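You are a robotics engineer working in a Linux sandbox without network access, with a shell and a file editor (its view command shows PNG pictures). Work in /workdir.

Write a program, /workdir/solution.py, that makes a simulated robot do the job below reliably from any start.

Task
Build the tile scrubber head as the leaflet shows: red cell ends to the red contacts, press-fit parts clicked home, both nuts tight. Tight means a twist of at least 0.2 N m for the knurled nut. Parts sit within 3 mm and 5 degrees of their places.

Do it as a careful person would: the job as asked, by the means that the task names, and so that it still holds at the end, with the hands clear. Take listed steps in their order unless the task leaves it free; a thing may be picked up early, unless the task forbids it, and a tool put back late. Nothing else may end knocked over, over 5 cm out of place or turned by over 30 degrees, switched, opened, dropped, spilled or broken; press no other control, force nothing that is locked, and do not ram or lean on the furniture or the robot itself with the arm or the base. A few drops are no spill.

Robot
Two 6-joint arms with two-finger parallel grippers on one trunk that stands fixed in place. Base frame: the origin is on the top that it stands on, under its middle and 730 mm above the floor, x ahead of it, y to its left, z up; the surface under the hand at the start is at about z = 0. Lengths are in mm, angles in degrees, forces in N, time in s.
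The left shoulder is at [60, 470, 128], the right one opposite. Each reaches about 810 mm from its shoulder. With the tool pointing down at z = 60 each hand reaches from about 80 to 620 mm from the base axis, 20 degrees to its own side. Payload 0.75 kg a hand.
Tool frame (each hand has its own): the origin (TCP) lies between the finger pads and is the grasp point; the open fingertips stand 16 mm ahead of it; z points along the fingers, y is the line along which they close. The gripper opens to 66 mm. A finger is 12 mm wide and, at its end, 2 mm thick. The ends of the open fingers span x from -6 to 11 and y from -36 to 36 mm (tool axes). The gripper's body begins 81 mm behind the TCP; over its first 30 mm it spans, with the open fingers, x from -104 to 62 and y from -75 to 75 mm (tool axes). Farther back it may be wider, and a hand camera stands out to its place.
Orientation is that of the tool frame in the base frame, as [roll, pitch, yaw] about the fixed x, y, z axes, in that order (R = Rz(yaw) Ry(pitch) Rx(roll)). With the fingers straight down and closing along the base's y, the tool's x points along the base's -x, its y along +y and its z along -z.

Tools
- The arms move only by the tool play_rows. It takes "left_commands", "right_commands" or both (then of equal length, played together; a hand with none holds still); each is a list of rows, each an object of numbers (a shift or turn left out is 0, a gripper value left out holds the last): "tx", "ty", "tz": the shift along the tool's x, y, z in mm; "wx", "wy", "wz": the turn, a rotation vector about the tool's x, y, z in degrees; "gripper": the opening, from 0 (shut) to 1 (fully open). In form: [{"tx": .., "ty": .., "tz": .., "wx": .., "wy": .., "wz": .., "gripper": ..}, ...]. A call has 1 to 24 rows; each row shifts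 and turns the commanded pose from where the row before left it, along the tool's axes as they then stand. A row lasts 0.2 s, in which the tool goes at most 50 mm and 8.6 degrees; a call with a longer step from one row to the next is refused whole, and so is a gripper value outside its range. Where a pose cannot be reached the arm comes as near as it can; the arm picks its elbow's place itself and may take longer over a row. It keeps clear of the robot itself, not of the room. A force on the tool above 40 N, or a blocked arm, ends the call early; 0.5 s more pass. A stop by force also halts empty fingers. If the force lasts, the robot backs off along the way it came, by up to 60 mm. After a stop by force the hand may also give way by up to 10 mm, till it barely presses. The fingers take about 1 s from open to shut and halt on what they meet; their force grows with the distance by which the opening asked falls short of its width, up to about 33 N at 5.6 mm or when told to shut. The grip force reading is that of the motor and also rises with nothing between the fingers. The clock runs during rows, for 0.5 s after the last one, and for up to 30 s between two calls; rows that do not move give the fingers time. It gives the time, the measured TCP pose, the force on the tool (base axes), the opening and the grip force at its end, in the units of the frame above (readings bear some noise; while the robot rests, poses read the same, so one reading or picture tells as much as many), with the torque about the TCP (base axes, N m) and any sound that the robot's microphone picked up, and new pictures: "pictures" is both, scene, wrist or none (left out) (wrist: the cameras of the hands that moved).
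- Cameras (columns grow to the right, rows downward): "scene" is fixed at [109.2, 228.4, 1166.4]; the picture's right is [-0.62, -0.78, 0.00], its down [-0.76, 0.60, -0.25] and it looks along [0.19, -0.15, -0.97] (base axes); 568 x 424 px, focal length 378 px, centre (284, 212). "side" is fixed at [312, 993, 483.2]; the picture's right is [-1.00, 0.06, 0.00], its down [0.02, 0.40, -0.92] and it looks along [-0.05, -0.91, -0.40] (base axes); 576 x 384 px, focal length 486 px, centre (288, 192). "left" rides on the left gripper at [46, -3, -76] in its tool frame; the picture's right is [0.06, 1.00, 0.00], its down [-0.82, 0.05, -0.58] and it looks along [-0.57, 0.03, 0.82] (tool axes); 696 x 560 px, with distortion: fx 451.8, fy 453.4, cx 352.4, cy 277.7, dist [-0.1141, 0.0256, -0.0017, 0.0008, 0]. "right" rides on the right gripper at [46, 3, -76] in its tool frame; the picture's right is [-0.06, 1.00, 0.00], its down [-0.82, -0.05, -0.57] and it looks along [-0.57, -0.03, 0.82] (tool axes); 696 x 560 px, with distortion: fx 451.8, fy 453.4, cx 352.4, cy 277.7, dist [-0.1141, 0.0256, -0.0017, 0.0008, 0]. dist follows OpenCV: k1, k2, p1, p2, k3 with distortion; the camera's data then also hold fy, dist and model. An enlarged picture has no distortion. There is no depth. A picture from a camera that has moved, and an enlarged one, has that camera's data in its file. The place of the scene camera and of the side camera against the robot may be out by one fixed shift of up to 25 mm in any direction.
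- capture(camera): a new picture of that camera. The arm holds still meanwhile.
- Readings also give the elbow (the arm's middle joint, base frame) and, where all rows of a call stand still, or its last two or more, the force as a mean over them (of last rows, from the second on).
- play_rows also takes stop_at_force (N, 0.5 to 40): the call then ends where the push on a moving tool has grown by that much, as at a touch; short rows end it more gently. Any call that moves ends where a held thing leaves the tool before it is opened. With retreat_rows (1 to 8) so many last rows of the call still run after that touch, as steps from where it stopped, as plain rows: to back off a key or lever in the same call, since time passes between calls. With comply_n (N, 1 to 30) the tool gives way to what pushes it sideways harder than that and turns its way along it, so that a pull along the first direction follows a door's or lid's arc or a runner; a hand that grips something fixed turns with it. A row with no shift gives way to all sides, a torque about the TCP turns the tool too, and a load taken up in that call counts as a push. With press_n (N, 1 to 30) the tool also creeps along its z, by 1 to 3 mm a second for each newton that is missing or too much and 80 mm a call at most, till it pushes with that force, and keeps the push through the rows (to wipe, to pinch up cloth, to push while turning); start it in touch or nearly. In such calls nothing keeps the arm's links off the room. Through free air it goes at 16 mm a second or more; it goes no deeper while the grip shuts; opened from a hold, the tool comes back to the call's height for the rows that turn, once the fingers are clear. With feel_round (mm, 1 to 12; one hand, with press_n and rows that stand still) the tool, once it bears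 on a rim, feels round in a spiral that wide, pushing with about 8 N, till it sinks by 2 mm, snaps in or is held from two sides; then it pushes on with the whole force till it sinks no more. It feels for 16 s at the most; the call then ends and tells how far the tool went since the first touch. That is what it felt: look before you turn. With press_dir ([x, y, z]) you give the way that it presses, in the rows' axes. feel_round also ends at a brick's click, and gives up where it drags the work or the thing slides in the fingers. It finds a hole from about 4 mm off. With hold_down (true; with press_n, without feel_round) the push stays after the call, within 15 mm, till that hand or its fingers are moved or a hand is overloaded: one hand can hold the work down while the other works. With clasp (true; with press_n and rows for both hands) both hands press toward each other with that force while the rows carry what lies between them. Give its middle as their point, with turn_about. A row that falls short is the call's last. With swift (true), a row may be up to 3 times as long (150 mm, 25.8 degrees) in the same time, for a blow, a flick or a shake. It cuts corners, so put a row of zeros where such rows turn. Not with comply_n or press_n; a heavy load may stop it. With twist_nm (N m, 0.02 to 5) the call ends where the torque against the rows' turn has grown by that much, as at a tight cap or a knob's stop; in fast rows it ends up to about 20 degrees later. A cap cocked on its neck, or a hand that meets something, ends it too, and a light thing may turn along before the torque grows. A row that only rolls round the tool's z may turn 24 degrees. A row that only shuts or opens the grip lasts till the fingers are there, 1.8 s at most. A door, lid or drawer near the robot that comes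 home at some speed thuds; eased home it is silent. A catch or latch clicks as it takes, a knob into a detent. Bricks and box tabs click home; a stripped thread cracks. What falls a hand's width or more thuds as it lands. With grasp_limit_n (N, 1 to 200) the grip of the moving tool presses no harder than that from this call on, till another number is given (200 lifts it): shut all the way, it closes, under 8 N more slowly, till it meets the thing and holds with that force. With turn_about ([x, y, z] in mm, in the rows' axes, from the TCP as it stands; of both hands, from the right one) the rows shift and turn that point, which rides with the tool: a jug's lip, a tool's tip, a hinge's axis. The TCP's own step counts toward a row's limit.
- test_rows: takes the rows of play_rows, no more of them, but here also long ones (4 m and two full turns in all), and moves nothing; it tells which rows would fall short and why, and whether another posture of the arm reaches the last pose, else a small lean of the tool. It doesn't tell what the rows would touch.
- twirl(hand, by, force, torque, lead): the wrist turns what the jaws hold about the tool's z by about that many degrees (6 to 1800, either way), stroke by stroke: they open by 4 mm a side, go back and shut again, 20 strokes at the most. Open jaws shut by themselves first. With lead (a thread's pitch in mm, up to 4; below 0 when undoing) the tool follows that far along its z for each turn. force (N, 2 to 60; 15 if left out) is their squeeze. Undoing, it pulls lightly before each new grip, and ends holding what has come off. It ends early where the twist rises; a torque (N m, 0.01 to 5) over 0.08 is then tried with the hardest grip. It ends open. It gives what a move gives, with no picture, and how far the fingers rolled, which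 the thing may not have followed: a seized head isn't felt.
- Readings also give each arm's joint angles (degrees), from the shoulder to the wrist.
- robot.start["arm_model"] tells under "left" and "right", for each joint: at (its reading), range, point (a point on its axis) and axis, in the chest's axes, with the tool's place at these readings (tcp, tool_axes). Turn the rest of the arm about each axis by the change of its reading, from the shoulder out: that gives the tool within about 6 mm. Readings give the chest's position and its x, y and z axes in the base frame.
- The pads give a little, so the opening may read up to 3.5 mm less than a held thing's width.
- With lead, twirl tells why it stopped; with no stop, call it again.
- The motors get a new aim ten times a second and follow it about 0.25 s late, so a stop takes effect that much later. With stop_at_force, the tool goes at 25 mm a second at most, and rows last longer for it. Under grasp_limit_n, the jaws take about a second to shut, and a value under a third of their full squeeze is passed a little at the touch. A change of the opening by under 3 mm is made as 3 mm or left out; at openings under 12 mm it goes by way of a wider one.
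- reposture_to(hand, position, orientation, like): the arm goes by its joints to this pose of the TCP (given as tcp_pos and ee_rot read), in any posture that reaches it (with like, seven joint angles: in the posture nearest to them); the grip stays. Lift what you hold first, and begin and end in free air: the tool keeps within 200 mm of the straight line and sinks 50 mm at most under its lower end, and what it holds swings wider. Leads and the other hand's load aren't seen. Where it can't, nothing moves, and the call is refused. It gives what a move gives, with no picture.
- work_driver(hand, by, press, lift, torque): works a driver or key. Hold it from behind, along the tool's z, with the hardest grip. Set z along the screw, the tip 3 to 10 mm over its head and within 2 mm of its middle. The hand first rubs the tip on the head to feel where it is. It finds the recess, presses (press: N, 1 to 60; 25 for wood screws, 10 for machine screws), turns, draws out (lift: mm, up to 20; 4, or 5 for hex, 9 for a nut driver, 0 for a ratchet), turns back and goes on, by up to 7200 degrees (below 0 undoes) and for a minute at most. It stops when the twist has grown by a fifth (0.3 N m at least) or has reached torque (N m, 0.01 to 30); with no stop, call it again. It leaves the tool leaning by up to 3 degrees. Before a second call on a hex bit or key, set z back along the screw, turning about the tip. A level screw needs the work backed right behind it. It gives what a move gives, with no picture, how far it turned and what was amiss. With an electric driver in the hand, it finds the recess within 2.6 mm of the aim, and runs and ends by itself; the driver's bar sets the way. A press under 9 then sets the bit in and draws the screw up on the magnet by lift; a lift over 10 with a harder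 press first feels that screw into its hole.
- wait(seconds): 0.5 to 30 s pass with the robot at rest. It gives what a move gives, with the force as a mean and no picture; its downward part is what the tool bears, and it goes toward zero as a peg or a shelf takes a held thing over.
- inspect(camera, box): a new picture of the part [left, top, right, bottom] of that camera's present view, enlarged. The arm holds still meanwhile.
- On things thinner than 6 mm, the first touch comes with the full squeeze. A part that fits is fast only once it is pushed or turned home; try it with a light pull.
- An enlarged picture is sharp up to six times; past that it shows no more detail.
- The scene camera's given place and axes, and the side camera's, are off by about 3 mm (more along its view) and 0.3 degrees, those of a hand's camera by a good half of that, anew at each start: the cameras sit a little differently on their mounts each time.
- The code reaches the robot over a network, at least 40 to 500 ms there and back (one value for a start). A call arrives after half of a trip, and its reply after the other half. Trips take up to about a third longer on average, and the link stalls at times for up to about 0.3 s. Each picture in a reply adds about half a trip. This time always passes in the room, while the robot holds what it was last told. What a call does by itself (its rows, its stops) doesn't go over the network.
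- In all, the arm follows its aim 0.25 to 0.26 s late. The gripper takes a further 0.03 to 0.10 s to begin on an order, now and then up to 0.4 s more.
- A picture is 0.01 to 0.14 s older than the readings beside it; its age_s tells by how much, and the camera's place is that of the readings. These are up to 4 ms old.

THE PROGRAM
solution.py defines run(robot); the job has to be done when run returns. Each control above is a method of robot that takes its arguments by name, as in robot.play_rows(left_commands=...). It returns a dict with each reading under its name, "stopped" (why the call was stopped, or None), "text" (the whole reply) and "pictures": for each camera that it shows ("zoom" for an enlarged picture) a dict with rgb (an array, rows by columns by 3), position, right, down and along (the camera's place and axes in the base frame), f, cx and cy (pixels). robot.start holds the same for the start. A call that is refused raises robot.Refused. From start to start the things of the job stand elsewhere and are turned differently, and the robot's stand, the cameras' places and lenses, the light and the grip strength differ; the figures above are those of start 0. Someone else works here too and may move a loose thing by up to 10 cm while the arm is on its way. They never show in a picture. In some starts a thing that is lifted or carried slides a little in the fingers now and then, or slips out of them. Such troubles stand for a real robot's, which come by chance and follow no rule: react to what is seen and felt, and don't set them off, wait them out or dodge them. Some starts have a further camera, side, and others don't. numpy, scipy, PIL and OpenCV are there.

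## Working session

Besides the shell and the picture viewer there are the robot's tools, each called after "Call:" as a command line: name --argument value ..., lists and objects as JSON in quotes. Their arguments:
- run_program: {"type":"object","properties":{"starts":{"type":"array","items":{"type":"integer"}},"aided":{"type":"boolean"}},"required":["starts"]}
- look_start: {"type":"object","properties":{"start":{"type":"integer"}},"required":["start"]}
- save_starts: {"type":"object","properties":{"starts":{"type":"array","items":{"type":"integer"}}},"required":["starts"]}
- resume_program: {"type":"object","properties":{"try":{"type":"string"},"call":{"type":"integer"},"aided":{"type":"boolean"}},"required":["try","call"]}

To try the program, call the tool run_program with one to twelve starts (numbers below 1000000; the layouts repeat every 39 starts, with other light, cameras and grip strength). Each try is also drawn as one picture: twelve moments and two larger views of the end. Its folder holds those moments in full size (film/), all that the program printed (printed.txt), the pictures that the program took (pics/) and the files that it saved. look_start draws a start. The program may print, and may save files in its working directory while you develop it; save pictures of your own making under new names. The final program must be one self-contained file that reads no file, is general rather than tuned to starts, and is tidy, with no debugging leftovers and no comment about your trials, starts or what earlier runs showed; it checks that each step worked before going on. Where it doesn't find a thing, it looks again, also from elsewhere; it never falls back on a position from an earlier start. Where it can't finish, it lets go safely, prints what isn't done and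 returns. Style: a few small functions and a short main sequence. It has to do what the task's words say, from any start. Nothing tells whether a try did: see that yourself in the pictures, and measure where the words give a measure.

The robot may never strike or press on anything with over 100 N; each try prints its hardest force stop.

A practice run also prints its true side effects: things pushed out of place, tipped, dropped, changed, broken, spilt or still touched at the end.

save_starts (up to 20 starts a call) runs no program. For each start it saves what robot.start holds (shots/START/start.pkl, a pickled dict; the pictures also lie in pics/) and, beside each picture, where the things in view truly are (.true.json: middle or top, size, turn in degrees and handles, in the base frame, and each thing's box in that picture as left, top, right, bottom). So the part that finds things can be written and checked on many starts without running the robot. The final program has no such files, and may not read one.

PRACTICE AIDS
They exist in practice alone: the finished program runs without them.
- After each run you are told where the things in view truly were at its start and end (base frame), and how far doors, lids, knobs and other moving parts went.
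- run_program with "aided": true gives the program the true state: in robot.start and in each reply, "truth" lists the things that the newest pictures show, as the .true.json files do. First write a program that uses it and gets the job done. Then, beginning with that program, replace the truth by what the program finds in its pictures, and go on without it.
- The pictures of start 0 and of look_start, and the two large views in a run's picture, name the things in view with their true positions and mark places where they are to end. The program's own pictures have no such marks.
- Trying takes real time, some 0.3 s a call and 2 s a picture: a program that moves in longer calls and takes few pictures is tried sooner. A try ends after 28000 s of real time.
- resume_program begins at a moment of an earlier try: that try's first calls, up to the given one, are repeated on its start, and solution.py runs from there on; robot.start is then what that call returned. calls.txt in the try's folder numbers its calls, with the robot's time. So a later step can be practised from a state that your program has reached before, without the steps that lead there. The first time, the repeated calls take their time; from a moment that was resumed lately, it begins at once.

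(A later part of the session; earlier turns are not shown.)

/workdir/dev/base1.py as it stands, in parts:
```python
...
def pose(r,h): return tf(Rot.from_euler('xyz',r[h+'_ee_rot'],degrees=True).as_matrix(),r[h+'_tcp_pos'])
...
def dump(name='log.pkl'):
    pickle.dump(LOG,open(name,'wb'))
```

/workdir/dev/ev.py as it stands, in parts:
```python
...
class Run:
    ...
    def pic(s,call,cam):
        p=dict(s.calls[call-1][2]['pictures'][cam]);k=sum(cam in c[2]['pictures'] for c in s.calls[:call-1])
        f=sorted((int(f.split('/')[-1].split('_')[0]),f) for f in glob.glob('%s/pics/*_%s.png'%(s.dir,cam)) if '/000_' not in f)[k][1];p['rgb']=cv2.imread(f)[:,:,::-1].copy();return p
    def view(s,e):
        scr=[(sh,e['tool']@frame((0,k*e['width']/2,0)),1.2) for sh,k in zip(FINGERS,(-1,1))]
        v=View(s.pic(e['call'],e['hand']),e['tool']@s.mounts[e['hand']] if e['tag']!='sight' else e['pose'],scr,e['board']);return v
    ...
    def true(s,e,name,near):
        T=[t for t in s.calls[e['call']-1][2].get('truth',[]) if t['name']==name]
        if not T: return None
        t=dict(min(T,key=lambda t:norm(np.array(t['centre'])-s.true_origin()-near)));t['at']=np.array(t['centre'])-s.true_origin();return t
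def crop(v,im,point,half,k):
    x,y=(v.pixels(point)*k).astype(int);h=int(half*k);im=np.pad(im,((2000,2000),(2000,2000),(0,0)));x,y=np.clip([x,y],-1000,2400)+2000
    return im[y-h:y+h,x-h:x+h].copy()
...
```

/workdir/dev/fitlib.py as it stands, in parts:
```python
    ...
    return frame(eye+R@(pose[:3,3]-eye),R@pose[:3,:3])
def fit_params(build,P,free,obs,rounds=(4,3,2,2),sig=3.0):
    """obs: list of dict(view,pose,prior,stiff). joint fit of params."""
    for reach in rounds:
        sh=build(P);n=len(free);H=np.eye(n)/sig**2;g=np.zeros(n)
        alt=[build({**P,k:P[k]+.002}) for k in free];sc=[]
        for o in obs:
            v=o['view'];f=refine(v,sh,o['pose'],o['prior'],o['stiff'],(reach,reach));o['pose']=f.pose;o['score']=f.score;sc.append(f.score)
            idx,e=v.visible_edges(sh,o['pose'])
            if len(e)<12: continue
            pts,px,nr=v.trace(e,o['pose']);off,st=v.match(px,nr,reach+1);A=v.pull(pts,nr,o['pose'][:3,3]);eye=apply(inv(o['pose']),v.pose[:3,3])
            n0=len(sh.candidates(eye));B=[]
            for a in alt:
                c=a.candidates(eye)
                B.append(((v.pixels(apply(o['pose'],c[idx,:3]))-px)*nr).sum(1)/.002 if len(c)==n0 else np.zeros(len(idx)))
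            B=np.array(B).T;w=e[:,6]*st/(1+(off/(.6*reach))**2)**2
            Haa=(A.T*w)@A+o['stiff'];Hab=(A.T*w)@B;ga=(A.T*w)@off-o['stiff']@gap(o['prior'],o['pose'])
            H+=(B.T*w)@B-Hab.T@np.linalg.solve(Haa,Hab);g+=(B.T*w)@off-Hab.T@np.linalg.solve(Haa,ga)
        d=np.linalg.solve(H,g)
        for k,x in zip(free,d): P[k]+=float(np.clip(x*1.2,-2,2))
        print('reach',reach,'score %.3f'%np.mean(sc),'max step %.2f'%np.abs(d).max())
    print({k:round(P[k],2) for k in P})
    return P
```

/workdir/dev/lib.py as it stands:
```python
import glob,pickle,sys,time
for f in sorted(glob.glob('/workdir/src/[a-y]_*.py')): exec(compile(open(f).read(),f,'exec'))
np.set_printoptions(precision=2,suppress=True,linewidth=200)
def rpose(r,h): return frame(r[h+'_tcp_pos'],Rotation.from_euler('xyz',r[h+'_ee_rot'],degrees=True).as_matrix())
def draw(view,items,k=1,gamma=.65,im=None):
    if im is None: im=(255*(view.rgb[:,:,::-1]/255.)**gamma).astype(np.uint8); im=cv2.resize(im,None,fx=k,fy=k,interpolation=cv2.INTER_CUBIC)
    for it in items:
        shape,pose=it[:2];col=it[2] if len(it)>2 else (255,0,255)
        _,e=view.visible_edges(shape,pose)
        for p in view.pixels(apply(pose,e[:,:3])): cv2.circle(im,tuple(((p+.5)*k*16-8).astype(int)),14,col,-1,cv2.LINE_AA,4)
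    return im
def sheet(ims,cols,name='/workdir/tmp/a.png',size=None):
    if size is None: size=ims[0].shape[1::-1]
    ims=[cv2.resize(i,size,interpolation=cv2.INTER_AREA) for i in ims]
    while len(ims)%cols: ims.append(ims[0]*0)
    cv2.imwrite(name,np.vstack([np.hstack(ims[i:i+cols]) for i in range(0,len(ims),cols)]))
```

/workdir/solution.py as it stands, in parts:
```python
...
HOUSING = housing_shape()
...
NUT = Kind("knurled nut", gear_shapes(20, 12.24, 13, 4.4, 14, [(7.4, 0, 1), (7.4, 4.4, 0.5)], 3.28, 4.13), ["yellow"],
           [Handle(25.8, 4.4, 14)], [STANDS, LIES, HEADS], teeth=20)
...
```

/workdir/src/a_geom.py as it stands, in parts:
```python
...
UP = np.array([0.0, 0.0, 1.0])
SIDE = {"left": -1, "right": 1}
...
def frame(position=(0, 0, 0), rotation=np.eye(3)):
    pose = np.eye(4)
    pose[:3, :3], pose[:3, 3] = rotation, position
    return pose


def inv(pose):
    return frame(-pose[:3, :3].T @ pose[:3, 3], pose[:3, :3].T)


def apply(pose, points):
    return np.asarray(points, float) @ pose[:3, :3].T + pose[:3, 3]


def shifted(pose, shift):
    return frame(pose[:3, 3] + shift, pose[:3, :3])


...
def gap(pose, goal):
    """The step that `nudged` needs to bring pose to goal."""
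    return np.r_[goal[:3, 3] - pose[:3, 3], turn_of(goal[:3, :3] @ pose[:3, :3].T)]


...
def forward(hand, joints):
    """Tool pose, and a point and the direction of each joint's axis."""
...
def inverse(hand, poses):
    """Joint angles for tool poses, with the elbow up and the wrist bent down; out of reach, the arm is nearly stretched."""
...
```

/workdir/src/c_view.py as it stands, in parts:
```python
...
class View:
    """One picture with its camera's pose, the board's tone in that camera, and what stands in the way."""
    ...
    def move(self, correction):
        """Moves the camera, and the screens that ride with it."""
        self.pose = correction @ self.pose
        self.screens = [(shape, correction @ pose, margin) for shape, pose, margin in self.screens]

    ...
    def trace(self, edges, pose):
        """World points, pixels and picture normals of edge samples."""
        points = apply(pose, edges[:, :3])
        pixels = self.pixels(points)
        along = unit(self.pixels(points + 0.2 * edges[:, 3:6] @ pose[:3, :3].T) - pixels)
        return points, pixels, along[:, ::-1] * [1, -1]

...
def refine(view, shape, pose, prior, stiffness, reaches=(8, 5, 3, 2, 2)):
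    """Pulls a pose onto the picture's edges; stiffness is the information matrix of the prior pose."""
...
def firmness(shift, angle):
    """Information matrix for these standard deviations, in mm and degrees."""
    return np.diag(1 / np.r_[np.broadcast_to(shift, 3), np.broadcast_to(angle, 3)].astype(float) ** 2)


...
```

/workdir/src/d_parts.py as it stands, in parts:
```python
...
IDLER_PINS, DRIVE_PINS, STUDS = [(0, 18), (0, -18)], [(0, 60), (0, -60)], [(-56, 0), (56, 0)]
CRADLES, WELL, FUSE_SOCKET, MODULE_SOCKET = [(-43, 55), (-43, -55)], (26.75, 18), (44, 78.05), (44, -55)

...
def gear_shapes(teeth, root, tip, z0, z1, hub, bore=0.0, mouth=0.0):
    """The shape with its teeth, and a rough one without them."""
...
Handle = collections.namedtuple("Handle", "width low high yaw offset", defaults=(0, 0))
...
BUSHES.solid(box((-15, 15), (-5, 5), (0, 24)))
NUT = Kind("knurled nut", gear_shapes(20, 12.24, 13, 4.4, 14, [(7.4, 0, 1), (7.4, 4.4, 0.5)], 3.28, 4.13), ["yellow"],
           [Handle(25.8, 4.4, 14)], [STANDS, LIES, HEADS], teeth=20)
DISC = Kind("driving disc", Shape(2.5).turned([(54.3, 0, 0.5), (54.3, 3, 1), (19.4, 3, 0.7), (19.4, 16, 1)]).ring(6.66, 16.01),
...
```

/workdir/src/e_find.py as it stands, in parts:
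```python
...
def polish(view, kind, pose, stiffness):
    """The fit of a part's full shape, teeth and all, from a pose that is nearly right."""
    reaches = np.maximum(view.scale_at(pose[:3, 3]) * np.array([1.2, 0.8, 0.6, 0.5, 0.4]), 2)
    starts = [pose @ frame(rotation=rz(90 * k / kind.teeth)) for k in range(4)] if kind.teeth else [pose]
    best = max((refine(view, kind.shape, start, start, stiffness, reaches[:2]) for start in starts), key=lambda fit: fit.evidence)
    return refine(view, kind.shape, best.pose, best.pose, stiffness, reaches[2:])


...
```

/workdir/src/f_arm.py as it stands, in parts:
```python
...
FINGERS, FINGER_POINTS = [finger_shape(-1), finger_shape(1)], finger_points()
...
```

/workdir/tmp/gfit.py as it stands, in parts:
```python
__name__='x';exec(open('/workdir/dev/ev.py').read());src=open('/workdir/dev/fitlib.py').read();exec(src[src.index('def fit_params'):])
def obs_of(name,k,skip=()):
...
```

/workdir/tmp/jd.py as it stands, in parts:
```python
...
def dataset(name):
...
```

View /workdir/tmp/a.png

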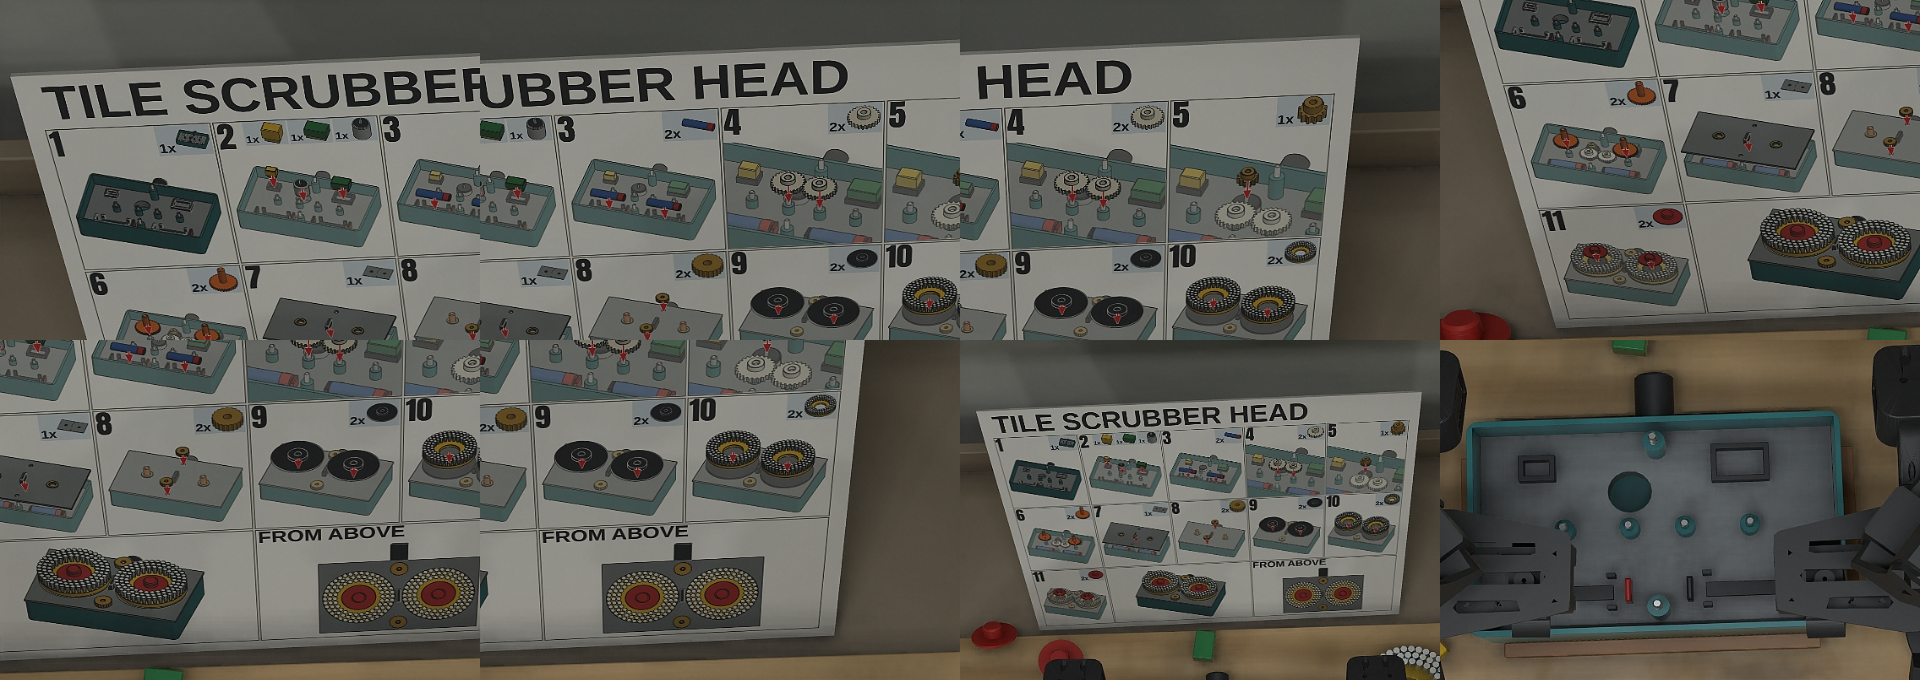

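```bash
cd /workdir; cat dev/fitlib.py; cat > tmp/a.py <<'E'
__name__='x';exec(open('/workdir/tmp/jd.py').read());src=open('/workdir/dev/fitlib.py').read();exec(src[src.index('def fit_params'):])
R=Run('011:5');e=[e for e in R.events if e['call']==81][0];O=[]
for c in (81,83,99):
    r=R.calls[c-1][2]
    q=inverse('right',rpose(r,'right'));E=e['errors'];T=shifted(forward('right',q+E[:6]+E[9:])[0],E[6:9]-e['origin'])
    v=View(R.pic(c,'right'),T@R.mounts['right'],[(sh,T@frame((0,k*r['right_gripper_width']/2,0)),1.2) for sh,k in zip(FINGERS,(-1,1))],e['board'])
    f=refine(v,HOUSING,np.eye(4),np.eye(4),firmness(3,1),(16,10,6,4,3,2,2,2));v.move(inv(f.pose))
    for st in ((.1,.1,2),(5,5,5)):
        g=polish(v,NUT,frame((-56,0,70.5)),firmness(st,(1,1,5)));print(c,'%.2f'%g.score,g.pose[:3,3],v.pose[:3,3])
    O.append(dict(view=v,pose=g.pose,prior=frame((-56,0,70.5),g.pose[:3,:3]),stiff=firmness((.05,.05,5),(1,1,5))))
for ev in R.events:
    if ev['tag']=='sight' and ev['items'][0][0]=='knurled nut':
        v=R.view(ev);p=ev['items'][0][1];t=R.true(ev,'knurled nut',p[:3,3]);g=polish(v,NUT,p,firmness(5,(1,1,5)));print(ev['call'],g.score,apply(g.pose,NUT.middle),t['at'],v.pose[:3,3])
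sheet([crop(o['view'],draw(o['view'],[(NUT.shape,o['pose'])],k=3),o['pose'][:3,3]+7*UP,100,3) for o in O],3)
E
python3 tmp/a.py
```

```text
exec(open('/workdir/dev/lib.py').read())
def finger_shape(sign):
    sh=Shape()
    def sec(z,x0,x1,t): return [[x,sign*y,z] for x in (x0,x1) for y in (0,t)]
    sh.solid(sec(15.2,-2.6,8.2,1.2)+sec(-42,-21,21,21)).solid(sec(-42,-21,21,21)+sec(-45,-22,27,23)+sec(-52,-24,29,24)+sec(-76,-20,20,24))
    return sh
FING=[finger_shape(-1),finger_shape(1)]
def wrist_view(r,h,pic=None):
    pic=pic or r['pictures'][h];T=rpose(r,h);w=r[h+'_gripper_width']
    return View(pic,screens=[(f,T@frame([0,s*w/2,0]),1.2) for f,s in zip(FING,(-1,1))])
def realign(view,pose,shift):
    # turn about the eye so that the pose moves by this pixel shift
    eye=view.pose[:3,3];c=view.pose[:3,:3]
    R=turn(np.degrees(c@np.array([-shift[1],shift[0],0])/view.focal[0]))
    return frame(eye+R@(pose[:3,3]-eye),R@pose[:3,:3])
def fit_params(build,P,free,obs,rounds=(4,3,2,2),sig=3.0):
    """obs: list of dict(view,pose,prior,stiff). joint fit of params."""
    for reach in rounds:
        sh=build(P);n=len(free);H=np.eye(n)/sig**2;g=np.zeros(n)
        alt=[build({**P,k:P[k]+.002}) for k in free];sc=[]
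        for o in obs:
            v=o['view'];f=refine(v,sh,o['pose'],o['prior'],o['stiff'],(reach,reach));o['pose']=f.pose;o['score']=f.score;sc.append(f.score)
            idx,e=v.visible_edges(sh,o['pose'])
            if len(e)<12: continue
            pts,px,nr=v.trace(e,o['pose']);off,st=v.match(px,nr,reach+1);A=v.pull(pts,nr,o['pose'][:3,3]);eye=apply(inv(o['pose']),v.pose[:3,3])
            n0=len(sh.candidates(eye));B=[]
            for a in alt:
                c=a.candidates(eye)
                B.append(((v.pixels(apply(o['pose'],c[idx,:3]))-px)*nr).sum(1)/.002 if len(c)==n0 else np.zeros(len(idx)))
            B=np.array(B).T;w=e[:,6]*st/(1+(off/(.6*reach))**2)**2
            Haa=(A.T*w)@A+o['stiff'];Hab=(A.T*w)@B;ga=(A.T*w)@off-o['stiff']@gap(o['prior'],o['pose'])
            H+=(B.T*w)@B-Hab.T@np.linalg.solve(Haa,Hab);g+=(B.T*w)@off-Hab.T@np.linalg.solve(Haa,ga)
        d=np.linalg.solve(H,g)
        for k,x in zip(free,d): P[k]+=float(np.clip(x*1.2,-2,2))
        print('reach',reach,'score %.3f'%np.mean(sc),'max step %.2f'%np.abs(d).max())
    print({k:round(P[k],2) for k in P})
    return P
81 0.60 [-55.97  -0.04  70.96] [-26.65 -32.41 166.09]
81 0.70 [-54.84  -1.06  73.01] [-26.65 -32.41 166.09]
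83 0.54 [-56.     0.03  69.26] [-68.97  43.09 175.42]
83 0.70 [-56.35   1.35  72.48] [-68.97  43.09 175.42]
99 0.60 [-56.     0.04  70.02] [-69.33  42.85 196.72]
99 0.72 [-56.57   1.2   72.59] [-69.33  42.85 196.72]
64 0.6902950788195316 [-141.77 -124.02    8.31] [-130.  137.    7.] [-174.72  -96.28  167.54]
67 0.6910444335018492 [-141.41 -125.21    6.76] [-130.  137.    7.] [-181.81 -109.24  107.62]
```

View /workdir/tmp/a.png

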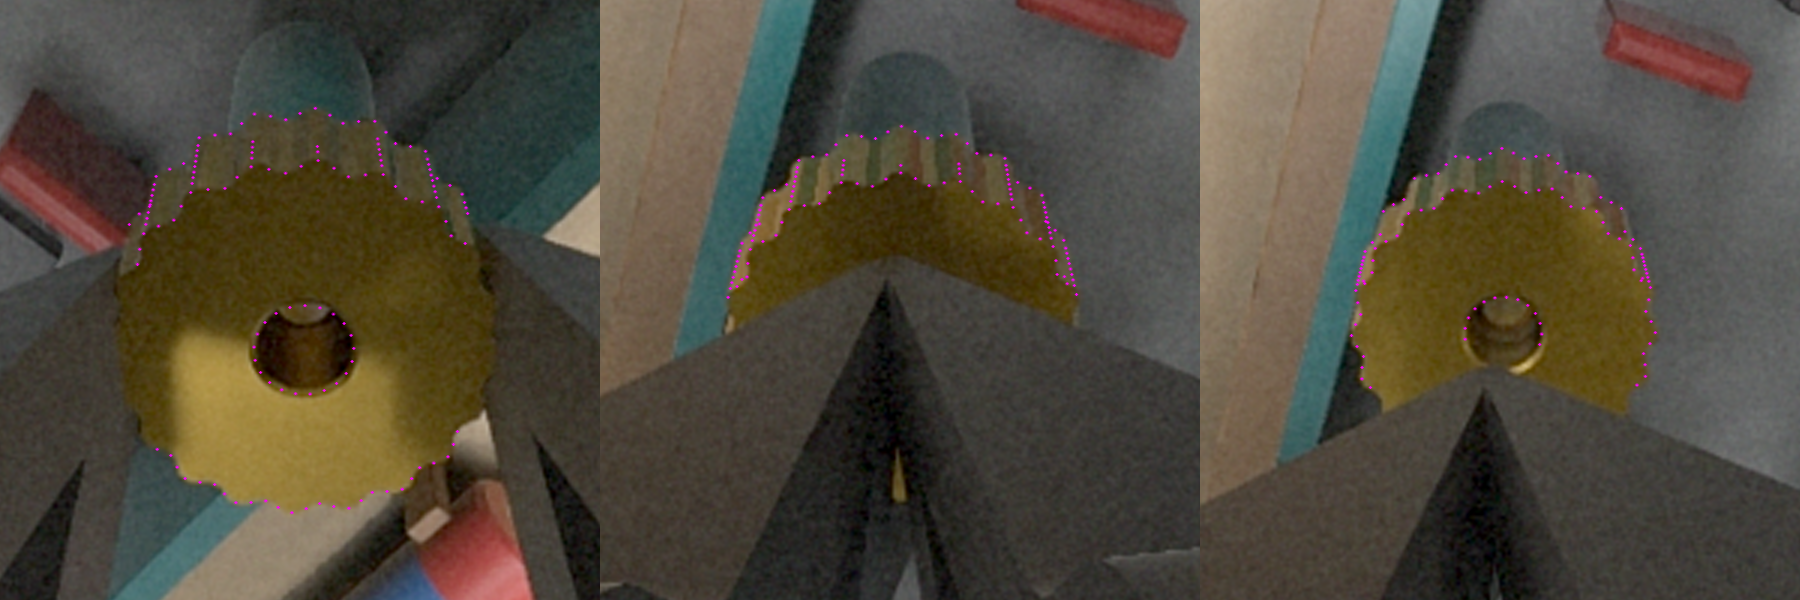

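```bash
cd /workdir && python3 - <<'E'
s=open('src/d_parts.py').read()
s=s.replace('gear_shapes(20, 12.24, 13, 4.4, 14, [(7.4, 0, 1), (7.4, 4.4, 0.5)], 3.28, 4.13)','gear_shapes(20, 12.57, 13.35, 4.1, 14, [(7.6, 0, 1), (7.6, 4.1, 0.5)], 3.4, 4.24)').replace('Handle(25.8, 4.4, 14)','Handle(25.8, 4.1, 14)').replace('(26.75, 18)','(26.9, 18)')
open('src/d_parts.py','w').write(s)
E
cat > tmp/a.py <<'E'
__name__='x';exec(open('/workdir/tmp/jd.py').read())
def levers(h,q):
    T,P,A=forward(h,q);com=T[:3,3]-110*T[:3,2]
    m=[(P[2]*.5+P[1]*.5,1.0),(P[2]*.5+P[4]*.5,1.),(com,1.5)]
    g=np.zeros(6)
    for j in range(6):
        for k,(c,w) in enumerate(m):
            if j<=(1,3,5)[k]: g[j]+=w*np.cross(c-P[j],-UP)@A[j]/1000
    return g
rows=[]
for s in (0,1,2,3,5,8,9):
    D=dataset('011:%d'%s);R=Run('011:%d'%s)
    bad=set()
    for i,(n,k,r) in enumerate(R.calls):
        if r.get('stopped'): bad=set(range(i,999));break
    L=open(R.dir+'/trace.txt').read().splitlines()
    sett=set()
    for l in L:
        if 'settle n' in l:
            c=int(l.split()[0]);n=int(l.split()[3][1:]);sett|=set(range(c-n+1,c+1))
    for d in D:
        A=d['aims']
        if d['call'] in bad or len(A)<5: continue
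        if len(A)==25: continue
        way=np.sign(A[-1]-A[-2]);mv=np.abs(A[-1]-A[-4])
        rows.append(dict(s=s,h=d['hand'],call=d['call'],settle=d['call'] in sett,way=way,mv=mv,lag=A[-1]-d['q'],g=levers(d['hand'],d['q']),q=d['q'],v=A[-1]-A[-2]))
pickle.dump(rows,open('/workdir/tmp/rows.pkl','wb'))
for j in range(6):
    print('J',j+1)
    for s in (0,1,2,3,5,8,9):
      for h in SIDE:
        r=[x for x in rows if x['s']==s and x['h']==h and x['settle']]
        if len(r)>3:
            print('  ',s,h,len(r),' '.join('way%+d n%d %.2f+-%.2f g%.2f'%(w,len(y),np.mean([x['lag'][j] for x in y]),np.std([x['lag'][j] for x in y]),np.mean([x['g'][j] for x in y])) for w in (-1,1) for y in [[x for x in r if x['way'][j]==w]] if y))
E
python3 tmp/a.py
```

```text
J 1
   0 left 15 way+1 n15 0.21+-0.08 g0.00
   1 left 21 way+1 n21 0.10+-0.09 g0.00
   1 right 12 way+1 n12 0.13+-0.08 g0.00
   3 left 8 way+1 n8 0.24+-0.05 g0.00
   5 right 14 way+1 n14 0.19+-0.05 g0.00
   8 left 10 way+1 n10 0.31+-0.14 g0.00
J 2
   0 left 15 way+1 n15 -0.38+-0.12 g1.32
   1 left 21 way-1 n16 -3.13+-0.24 g1.44 way+1 n5 -0.14+-0.26 g1.26
   1 right 12 way+1 n12 -0.19+-0.22 g1.31
   3 left 8 way+1 n8 -0.24+-0.12 g1.28
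   5 right 14 way-1 n4 -2.47+-0.12 g1.36 way+1 n10 -0.29+-0.11 g1.32
   8 left 10 way-1 n4 -1.80+-0.29 g1.39 way+1 n6 -0.11+-0.15 g1.15
J 3
   0 left 15 way+1 n15 0.12+-0.25 g0.59
   1 left 21 way+1 n21 -0.07+-0.46 g0.62
   1 right 12 way+1 n12 -0.37+-0.35 g0.58
   3 left 8 way+1 n8 0.18+-0.41 g0.59
   5 right 14 way+1 n14 -0.26+-0.35 g0.61
   8 left 10 way+1 n10 0.27+-0.59 g0.60
J 4
   0 left 15 way-1 n3 -0.14+-0.07 g0.00 way+1 n12 0.10+-0.07 g-0.00
   1 left 21 way-1 n17 -0.09+-0.12 g0.03 way+1 n4 0.37+-0.15 g-0.01
   1 right 12 way-1 n12 0.01+-0.10 g-0.01
   3 left 8 way-1 n4 -0.30+-0.06 g0.00 way+1 n4 0.21+-0.15 g-0.00
   5 right 14 way-1 n14 -0.18+-0.13 g0.03
   8 left 10 way-1 n10 -0.20+-0.16 g0.02
J 5
   0 left 15 way-1 n15 -0.30+-0.20 g0.00
   1 left 21 way-1 n21 -0.30+-0.34 g0.03
   1 right 12 way-1 n12 0.07+-0.27 g-0.01
   3 left 8 way-1 n8 -0.34+-0.30 g-0.00
   5 right 14 way-1 n14 -0.04+-0.22 g0.02
   8 left 10 way-1 n10 -0.44+-0.25 g0.02
J 6
   0 left 15 way-1 n12 -0.21+-0.09 g0.00 way+1 n3 0.33+-0.20 g-0.00
   1 left 21 way-1 n4 -0.33+-0.15 g-0.00 way+1 n17 0.12+-0.16 g-0.00
   1 right 12 way-1 n9 -0.23+-0.21 g-0.00 way+1 n3 0.10+-0.14 g0.00
   3 left 8 way-1 n4 -0.14+-0.15 g-0.00 way+1 n4 0.53+-0.08 g0.00
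   5 right 14 way-1 n4 -0.28+-0.09 g-0.00 way+1 n10 0.06+-0.16 g0.00
   8 left 10 way+1 n10 0.32+-0.21 g-0.00
```

```bash
cd /workdir && cat > tmp/a.py <<'E'
__name__='x';exec(open('/workdir/tmp/jd.py').read())
for s,calls in ((1,range(44,48)),(1,range(87,100)),(8,range(49,55)),(8,range(82,86)),(3,range(67,75))):
    D=dataset('011:%d'%s);R=Run('011:%d'%s)
    for d in D:
        if d['call'] in calls and len(d['aims'])>3:
            A=d['aims'];ja=np.delete(d['ja'],2);lag=A[-1]-ja
            print(s,d['call'],'q3 %.0f'%ja[2],'lag',lag[[1,2,4]],'cart',gap(forward(d['hand'],A[-1])[0],forward(d['hand'],ja)[0])[:3].round(1),' J3:',(A[:,2]-A[-1,2]).round(1),'J2:',(A[:,1]-A[-1,1]).round(1),'t%.2f'%(d['t']-R.calls[d['call']-2][2]['time']))
E
python3 tmp/a.py | cut -c1-250
```

```text
1 44 q3 49 lag [-0.83 -0.06 -0.09] cart [-0.1 -1.6 -8. ]  J3: [-1.3 -1.5 -1.4 -1.3 -1.3 -0.8 -0.3  0. ] J2: [ 0.2 -1.7 -2.5 -3.1 -1.  -0.5 -0.2  0. ] t2.20
1 45 q3 49 lag [-0.54  0.31 -0.17] cart [ 0.6 -0.4 -3.5]  J3: [ 0.2 -0.6 -1.4 -2.3 -1.4 -0.8 -0.3  0. ] J2: [ 0.1 -1.9 -2.6 -3.1 -1.  -0.5 -0.2  0. ] t2.00
1 46 q3 49 lag [-0.43 -0.08 -0.08] cart [ 0.  -1.3 -4.3]  J3: [-0.3 -1.3 -1.8 -2.3 -1.4 -0.8 -0.3  0. ] J2: [-0.1 -2.2 -2.8 -3.1 -1.  -0.5 -0.2  0. ] t2.00
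1 47 q3 49 lag [-0.4  -0.24 -0.08] cart [ 1.  -3.2 -4.9]  J3: [ 0.2 -0.7 -1.5 -2.3 -1.4 -0.8 -0.3  0. ] J2: [-0.1 -2.2 -2.8 -3.1 -1.  -0.5 -0.2  0. ] t2.00
1 87 q3 37 lag [-2.83 -0.41  0.22] cart [ -1.4   1.6 -32.7]  J3: [-4.2 -2.6 -2.1 -1.7 -1.  -0.3  0. ] J2: [3.6 1.3 0.9 0.8 0.5 0.2 0. ] t1.90
1 88 q3 38 lag [-2.98 -0.69  0.26] cart [ -0.9   2.9 -35.7]  J3: [-0.9 -2.2 -2.5 -2.7 -1.8 -1.  -0.3  0. ] J2: [0.8 1.1 0.9 0.8 0.8 0.5 0.2 0. ] t2.20
1 89 q3 38 lag [-3.3   0.08 -0.47] cart [ -1.5   2.6 -35.1]  J3: [-0.1 -1.  -1.9 -2.7 -1.8 -1.  -0.3  0. ] J2: [0.3 2.5 2.9 3.1 1.  0.5 0.2 0. ] t2.00
1 90 q3 38 lag [-3.14 -0.41 -0.17] cart [ -1.5   3.  -36.1]  J3: [-0.4 -1.5 -2.1 -2.7 -1.8 -1.  -0.3  0. ] J2: [0.2 2.4 2.9 3.1 1.  0.5 0.2 0. ] t2.00
1 92 q3 38 lag [-3.21 -0.13 -0.45] cart [ -0.9   3.5 -35.5]  J3: [ 0.  -0.9 -1.8 -2.7 -1.8 -1.  -0.3  0. ] J2: [0.2 2.3 2.8 3.1 1.  0.5 0.2 0. ] t2.10
1 93 q3 39 lag [-2.99 -0.63 -0.09] cart [ -1.5   3.4 -35.9]  J3: [-0.1 -1.  -1.9 -2.7 -1.8 -1.  -0.3  0. ] J2: [-0.   2.   2.7  3.1  1.   0.5  0.2  0. ] t2.00
1 94 q3 37 lag [-2.94  0.76 -0.82] cart [  0.    2.  -27.7]  J3: [ 0.4 -0.3 -1.5 -2.7 -1.8 -1.  -0.3  0. ] J2: [-0.2  1.9  2.6  3.1  1.   0.5  0.2  0. ] t2.00
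1 95 q3 39 lag [-3.37  0.02 -0.22] cart [ -1.4   2.2 -36.1]  J3: [-1.1 -2.4 -2.6 -2.7 -1.8 -1.  -0.3  0. ] J2: [-0.1  2.   2.6  3.1  1.   0.5  0.2  0. ] t2.00
1 97 q3 38 lag [-3.5   0.46 -0.52] cart [ -0.3   2.4 -35.2]  J3: [ 0.4 -0.4 -1.6 -2.7 -1.8 -1.  -0.3  0. ] J2: [0.2 2.4 2.8 3.1 1.  0.5 0.2 0. ] t2.10
1 98 q3 38 lag [-3.67  0.58 -0.57] cart [ -0.4   1.9 -36.1]  J3: [-0.3 -1.4 -2.1 -2.7 -1.8 -1.  -0.3  0. ] J2: [0.3 2.5 2.9 3.1 1.  0.5 0.2 0. ] t2.00
1 99 q3 39 lag [-3.52  0.45 -0.79] cart [  0.2   3.7 -35.5]  J3: [-0.4 -1.4 -2.1 -2.7 -1.8 -1.  -0.3  0. ] J2: [0.3 2.4 2.9 3.1 1.  0.5 0.2 0. ] t2.00
8 49 q3 84 lag [-0.14 -0.07  0.08] cart [ 2.1  2.  -1.7]  J3: [-1.7 -0.9 -0.7 -0.6 -0.6 -0.4 -0.1  0. ] J2: [-0.5 -2.6 -2.9 -3.1 -1.  -0.5 -0.2  0. ] t2.20
8 50 q3 84 lag [-0.52 -0.   -0.28] cart [ 1.6  3.1 -5.3]  J3: [ 0.2 -0.6 -1.1 -1.6 -0.7 -0.4 -0.1  0. ] J2: [ 0.2 -1.8 -2.6 -3.1 -1.  -0.5 -0.2  0. ] t2.10
8 51 q3 84 lag [-0.27 -0.13 -0.55] cart [ 0.8  4.3 -4.5]  J3: [-0.1 -1.  -1.3 -1.6 -0.7 -0.4 -0.1  0. ] J2: [ 0.3 -1.6 -2.5 -3.1 -1.  -0.5 -0.2  0. ] t2.30
8 52 q3 84 lag [-0.11 -0.14 -0.42] cart [-0.4  2.4 -2.6]  J3: [ 0.1 -0.7 -1.2 -1.6 -0.7 -0.4 -0.1  0. ] J2: [-0.2 -2.3 -2.8 -3.1 -1.  -0.5 -0.2  0. ] t2.10
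8 54 q3 84 lag [-0.16 -0.07 -0.58] cart [-0.6  2.6 -2.9]  J3: [-0.2 -1.  -1.4 -1.6 -0.7 -0.4 -0.1  0. ] J2: [ 0.  -2.  -2.7 -3.1 -1.  -0.5 -0.2  0. ] t2.30
8 82 q3 41 lag [-2.4   1.13 -0.91] cart [  2.2   2.2 -18.4]  J3: [-2.2 -1.8 -2.2 -2.6 -1.7 -1.  -0.3  0. ] J2: [2.  1.9 2.5 3.1 1.  0.5 0.2 0. ] t2.20
8 83 q3 43 lag [-1.95  0.76 -0.36] cart [  3.    1.8 -15.5]  J3: [-1.4 -2.  -1.8 -1.6 -1.6 -1.  -0.3  0. ] J2: [0.4 2.6 2.9 3.1 1.  0.5 0.2 0. ] t2.10
8 84 q3 43 lag [-1.66  0.87 -0.45] cart [  4.    2.5 -12.1]  J3: [-0.1 -1.1 -1.9 -2.6 -1.7 -1.  -0.3  0. ] J2: [-0.3  1.7  2.5  3.1  1.   0.5  0.2  0. ] t2.10
8 85 q3 43 lag [-1.75  1.51 -0.74] cart [ 5.2  2.1 -9.4]  J3: [-0.2 -1.2 -2.  -2.6 -1.7 -1.  -0.3  0. ] J2: [-0.2  1.8  2.5  3.1  1.   0.5  0.2  0. ] t2.10
3 67 q3 54 lag [-0.23  0.66 -0.71] cart [2.2 1.9 1.3]  J3: [-3.8 -2.9 -2.1 -1.4 -1.4 -0.8 -0.3  0. ] J2: [-0.1 -2.3 -2.8 -3.1 -1.  -0.5 -0.2  0. ] t2.20
3 68 q3 54 lag [-0.33  1.02 -0.71] cart [3.8 1.7 2.2]  J3: [-0.1 -1.  -1.7 -2.4 -1.5 -0.8 -0.3  0. ] J2: [-0.  -2.1 -2.7 -3.1 -1.  -0.5 -0.2  0. ] t2.00
3 69 q3 55 lag [-0.49 -0.03 -0.19] cart [ 0.9  2.  -4.6]  J3: [-0.2 -1.1 -1.8 -2.4 -1.5 -0.8 -0.3  0. ] J2: [ 0.1 -2.  -2.7 -3.1 -1.  -0.5 -0.2  0. ] t2.10
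3 70 q3 55 lag [-0.2  -0.41  0.12] cart [ 0.8  2.1 -3.9]  J3: [ 0.6 -0.1 -1.2 -2.4 -1.5 -0.8 -0.3  0. ] J2: [ 0.2 -1.8 -2.6 -3.1 -1.  -0.5 -0.2  0. ] t2.00
3 72 q3 56 lag [-0.46  0.38 -0.26] cart [ 1.4  0.7 -2.3]  J3: [-1.8 -1.6 -1.5 -1.3 -1.3 -0.8 -0.3  0. ] J2: [ 1.  -1.1 -2.2 -3.1 -1.  -0.5 -0.2  0. ] t2.20
3 73 q3 56 lag [-0.44  0.2  -0.5 ] cart [ 0.3  1.6 -3. ]  J3: [-0.4 -1.5 -2.  -2.3 -1.4 -0.8 -0.3  0. ] J2: [ 0.2 -1.8 -2.6 -3.1 -1.  -0.5 -0.2  0. ] t2.20
3 74 q3 56 lag [-0.4   0.31 -0.52] cart [ 0.7  1.6 -2.1]  J3: [-0.1 -1.1 -1.7 -2.3 -1.4 -0.8 -0.3  0. ] J2: [ 0.1 -2.  -2.7 -3.1 -1.  -0.5 -0.2  0. ] t2.00
```

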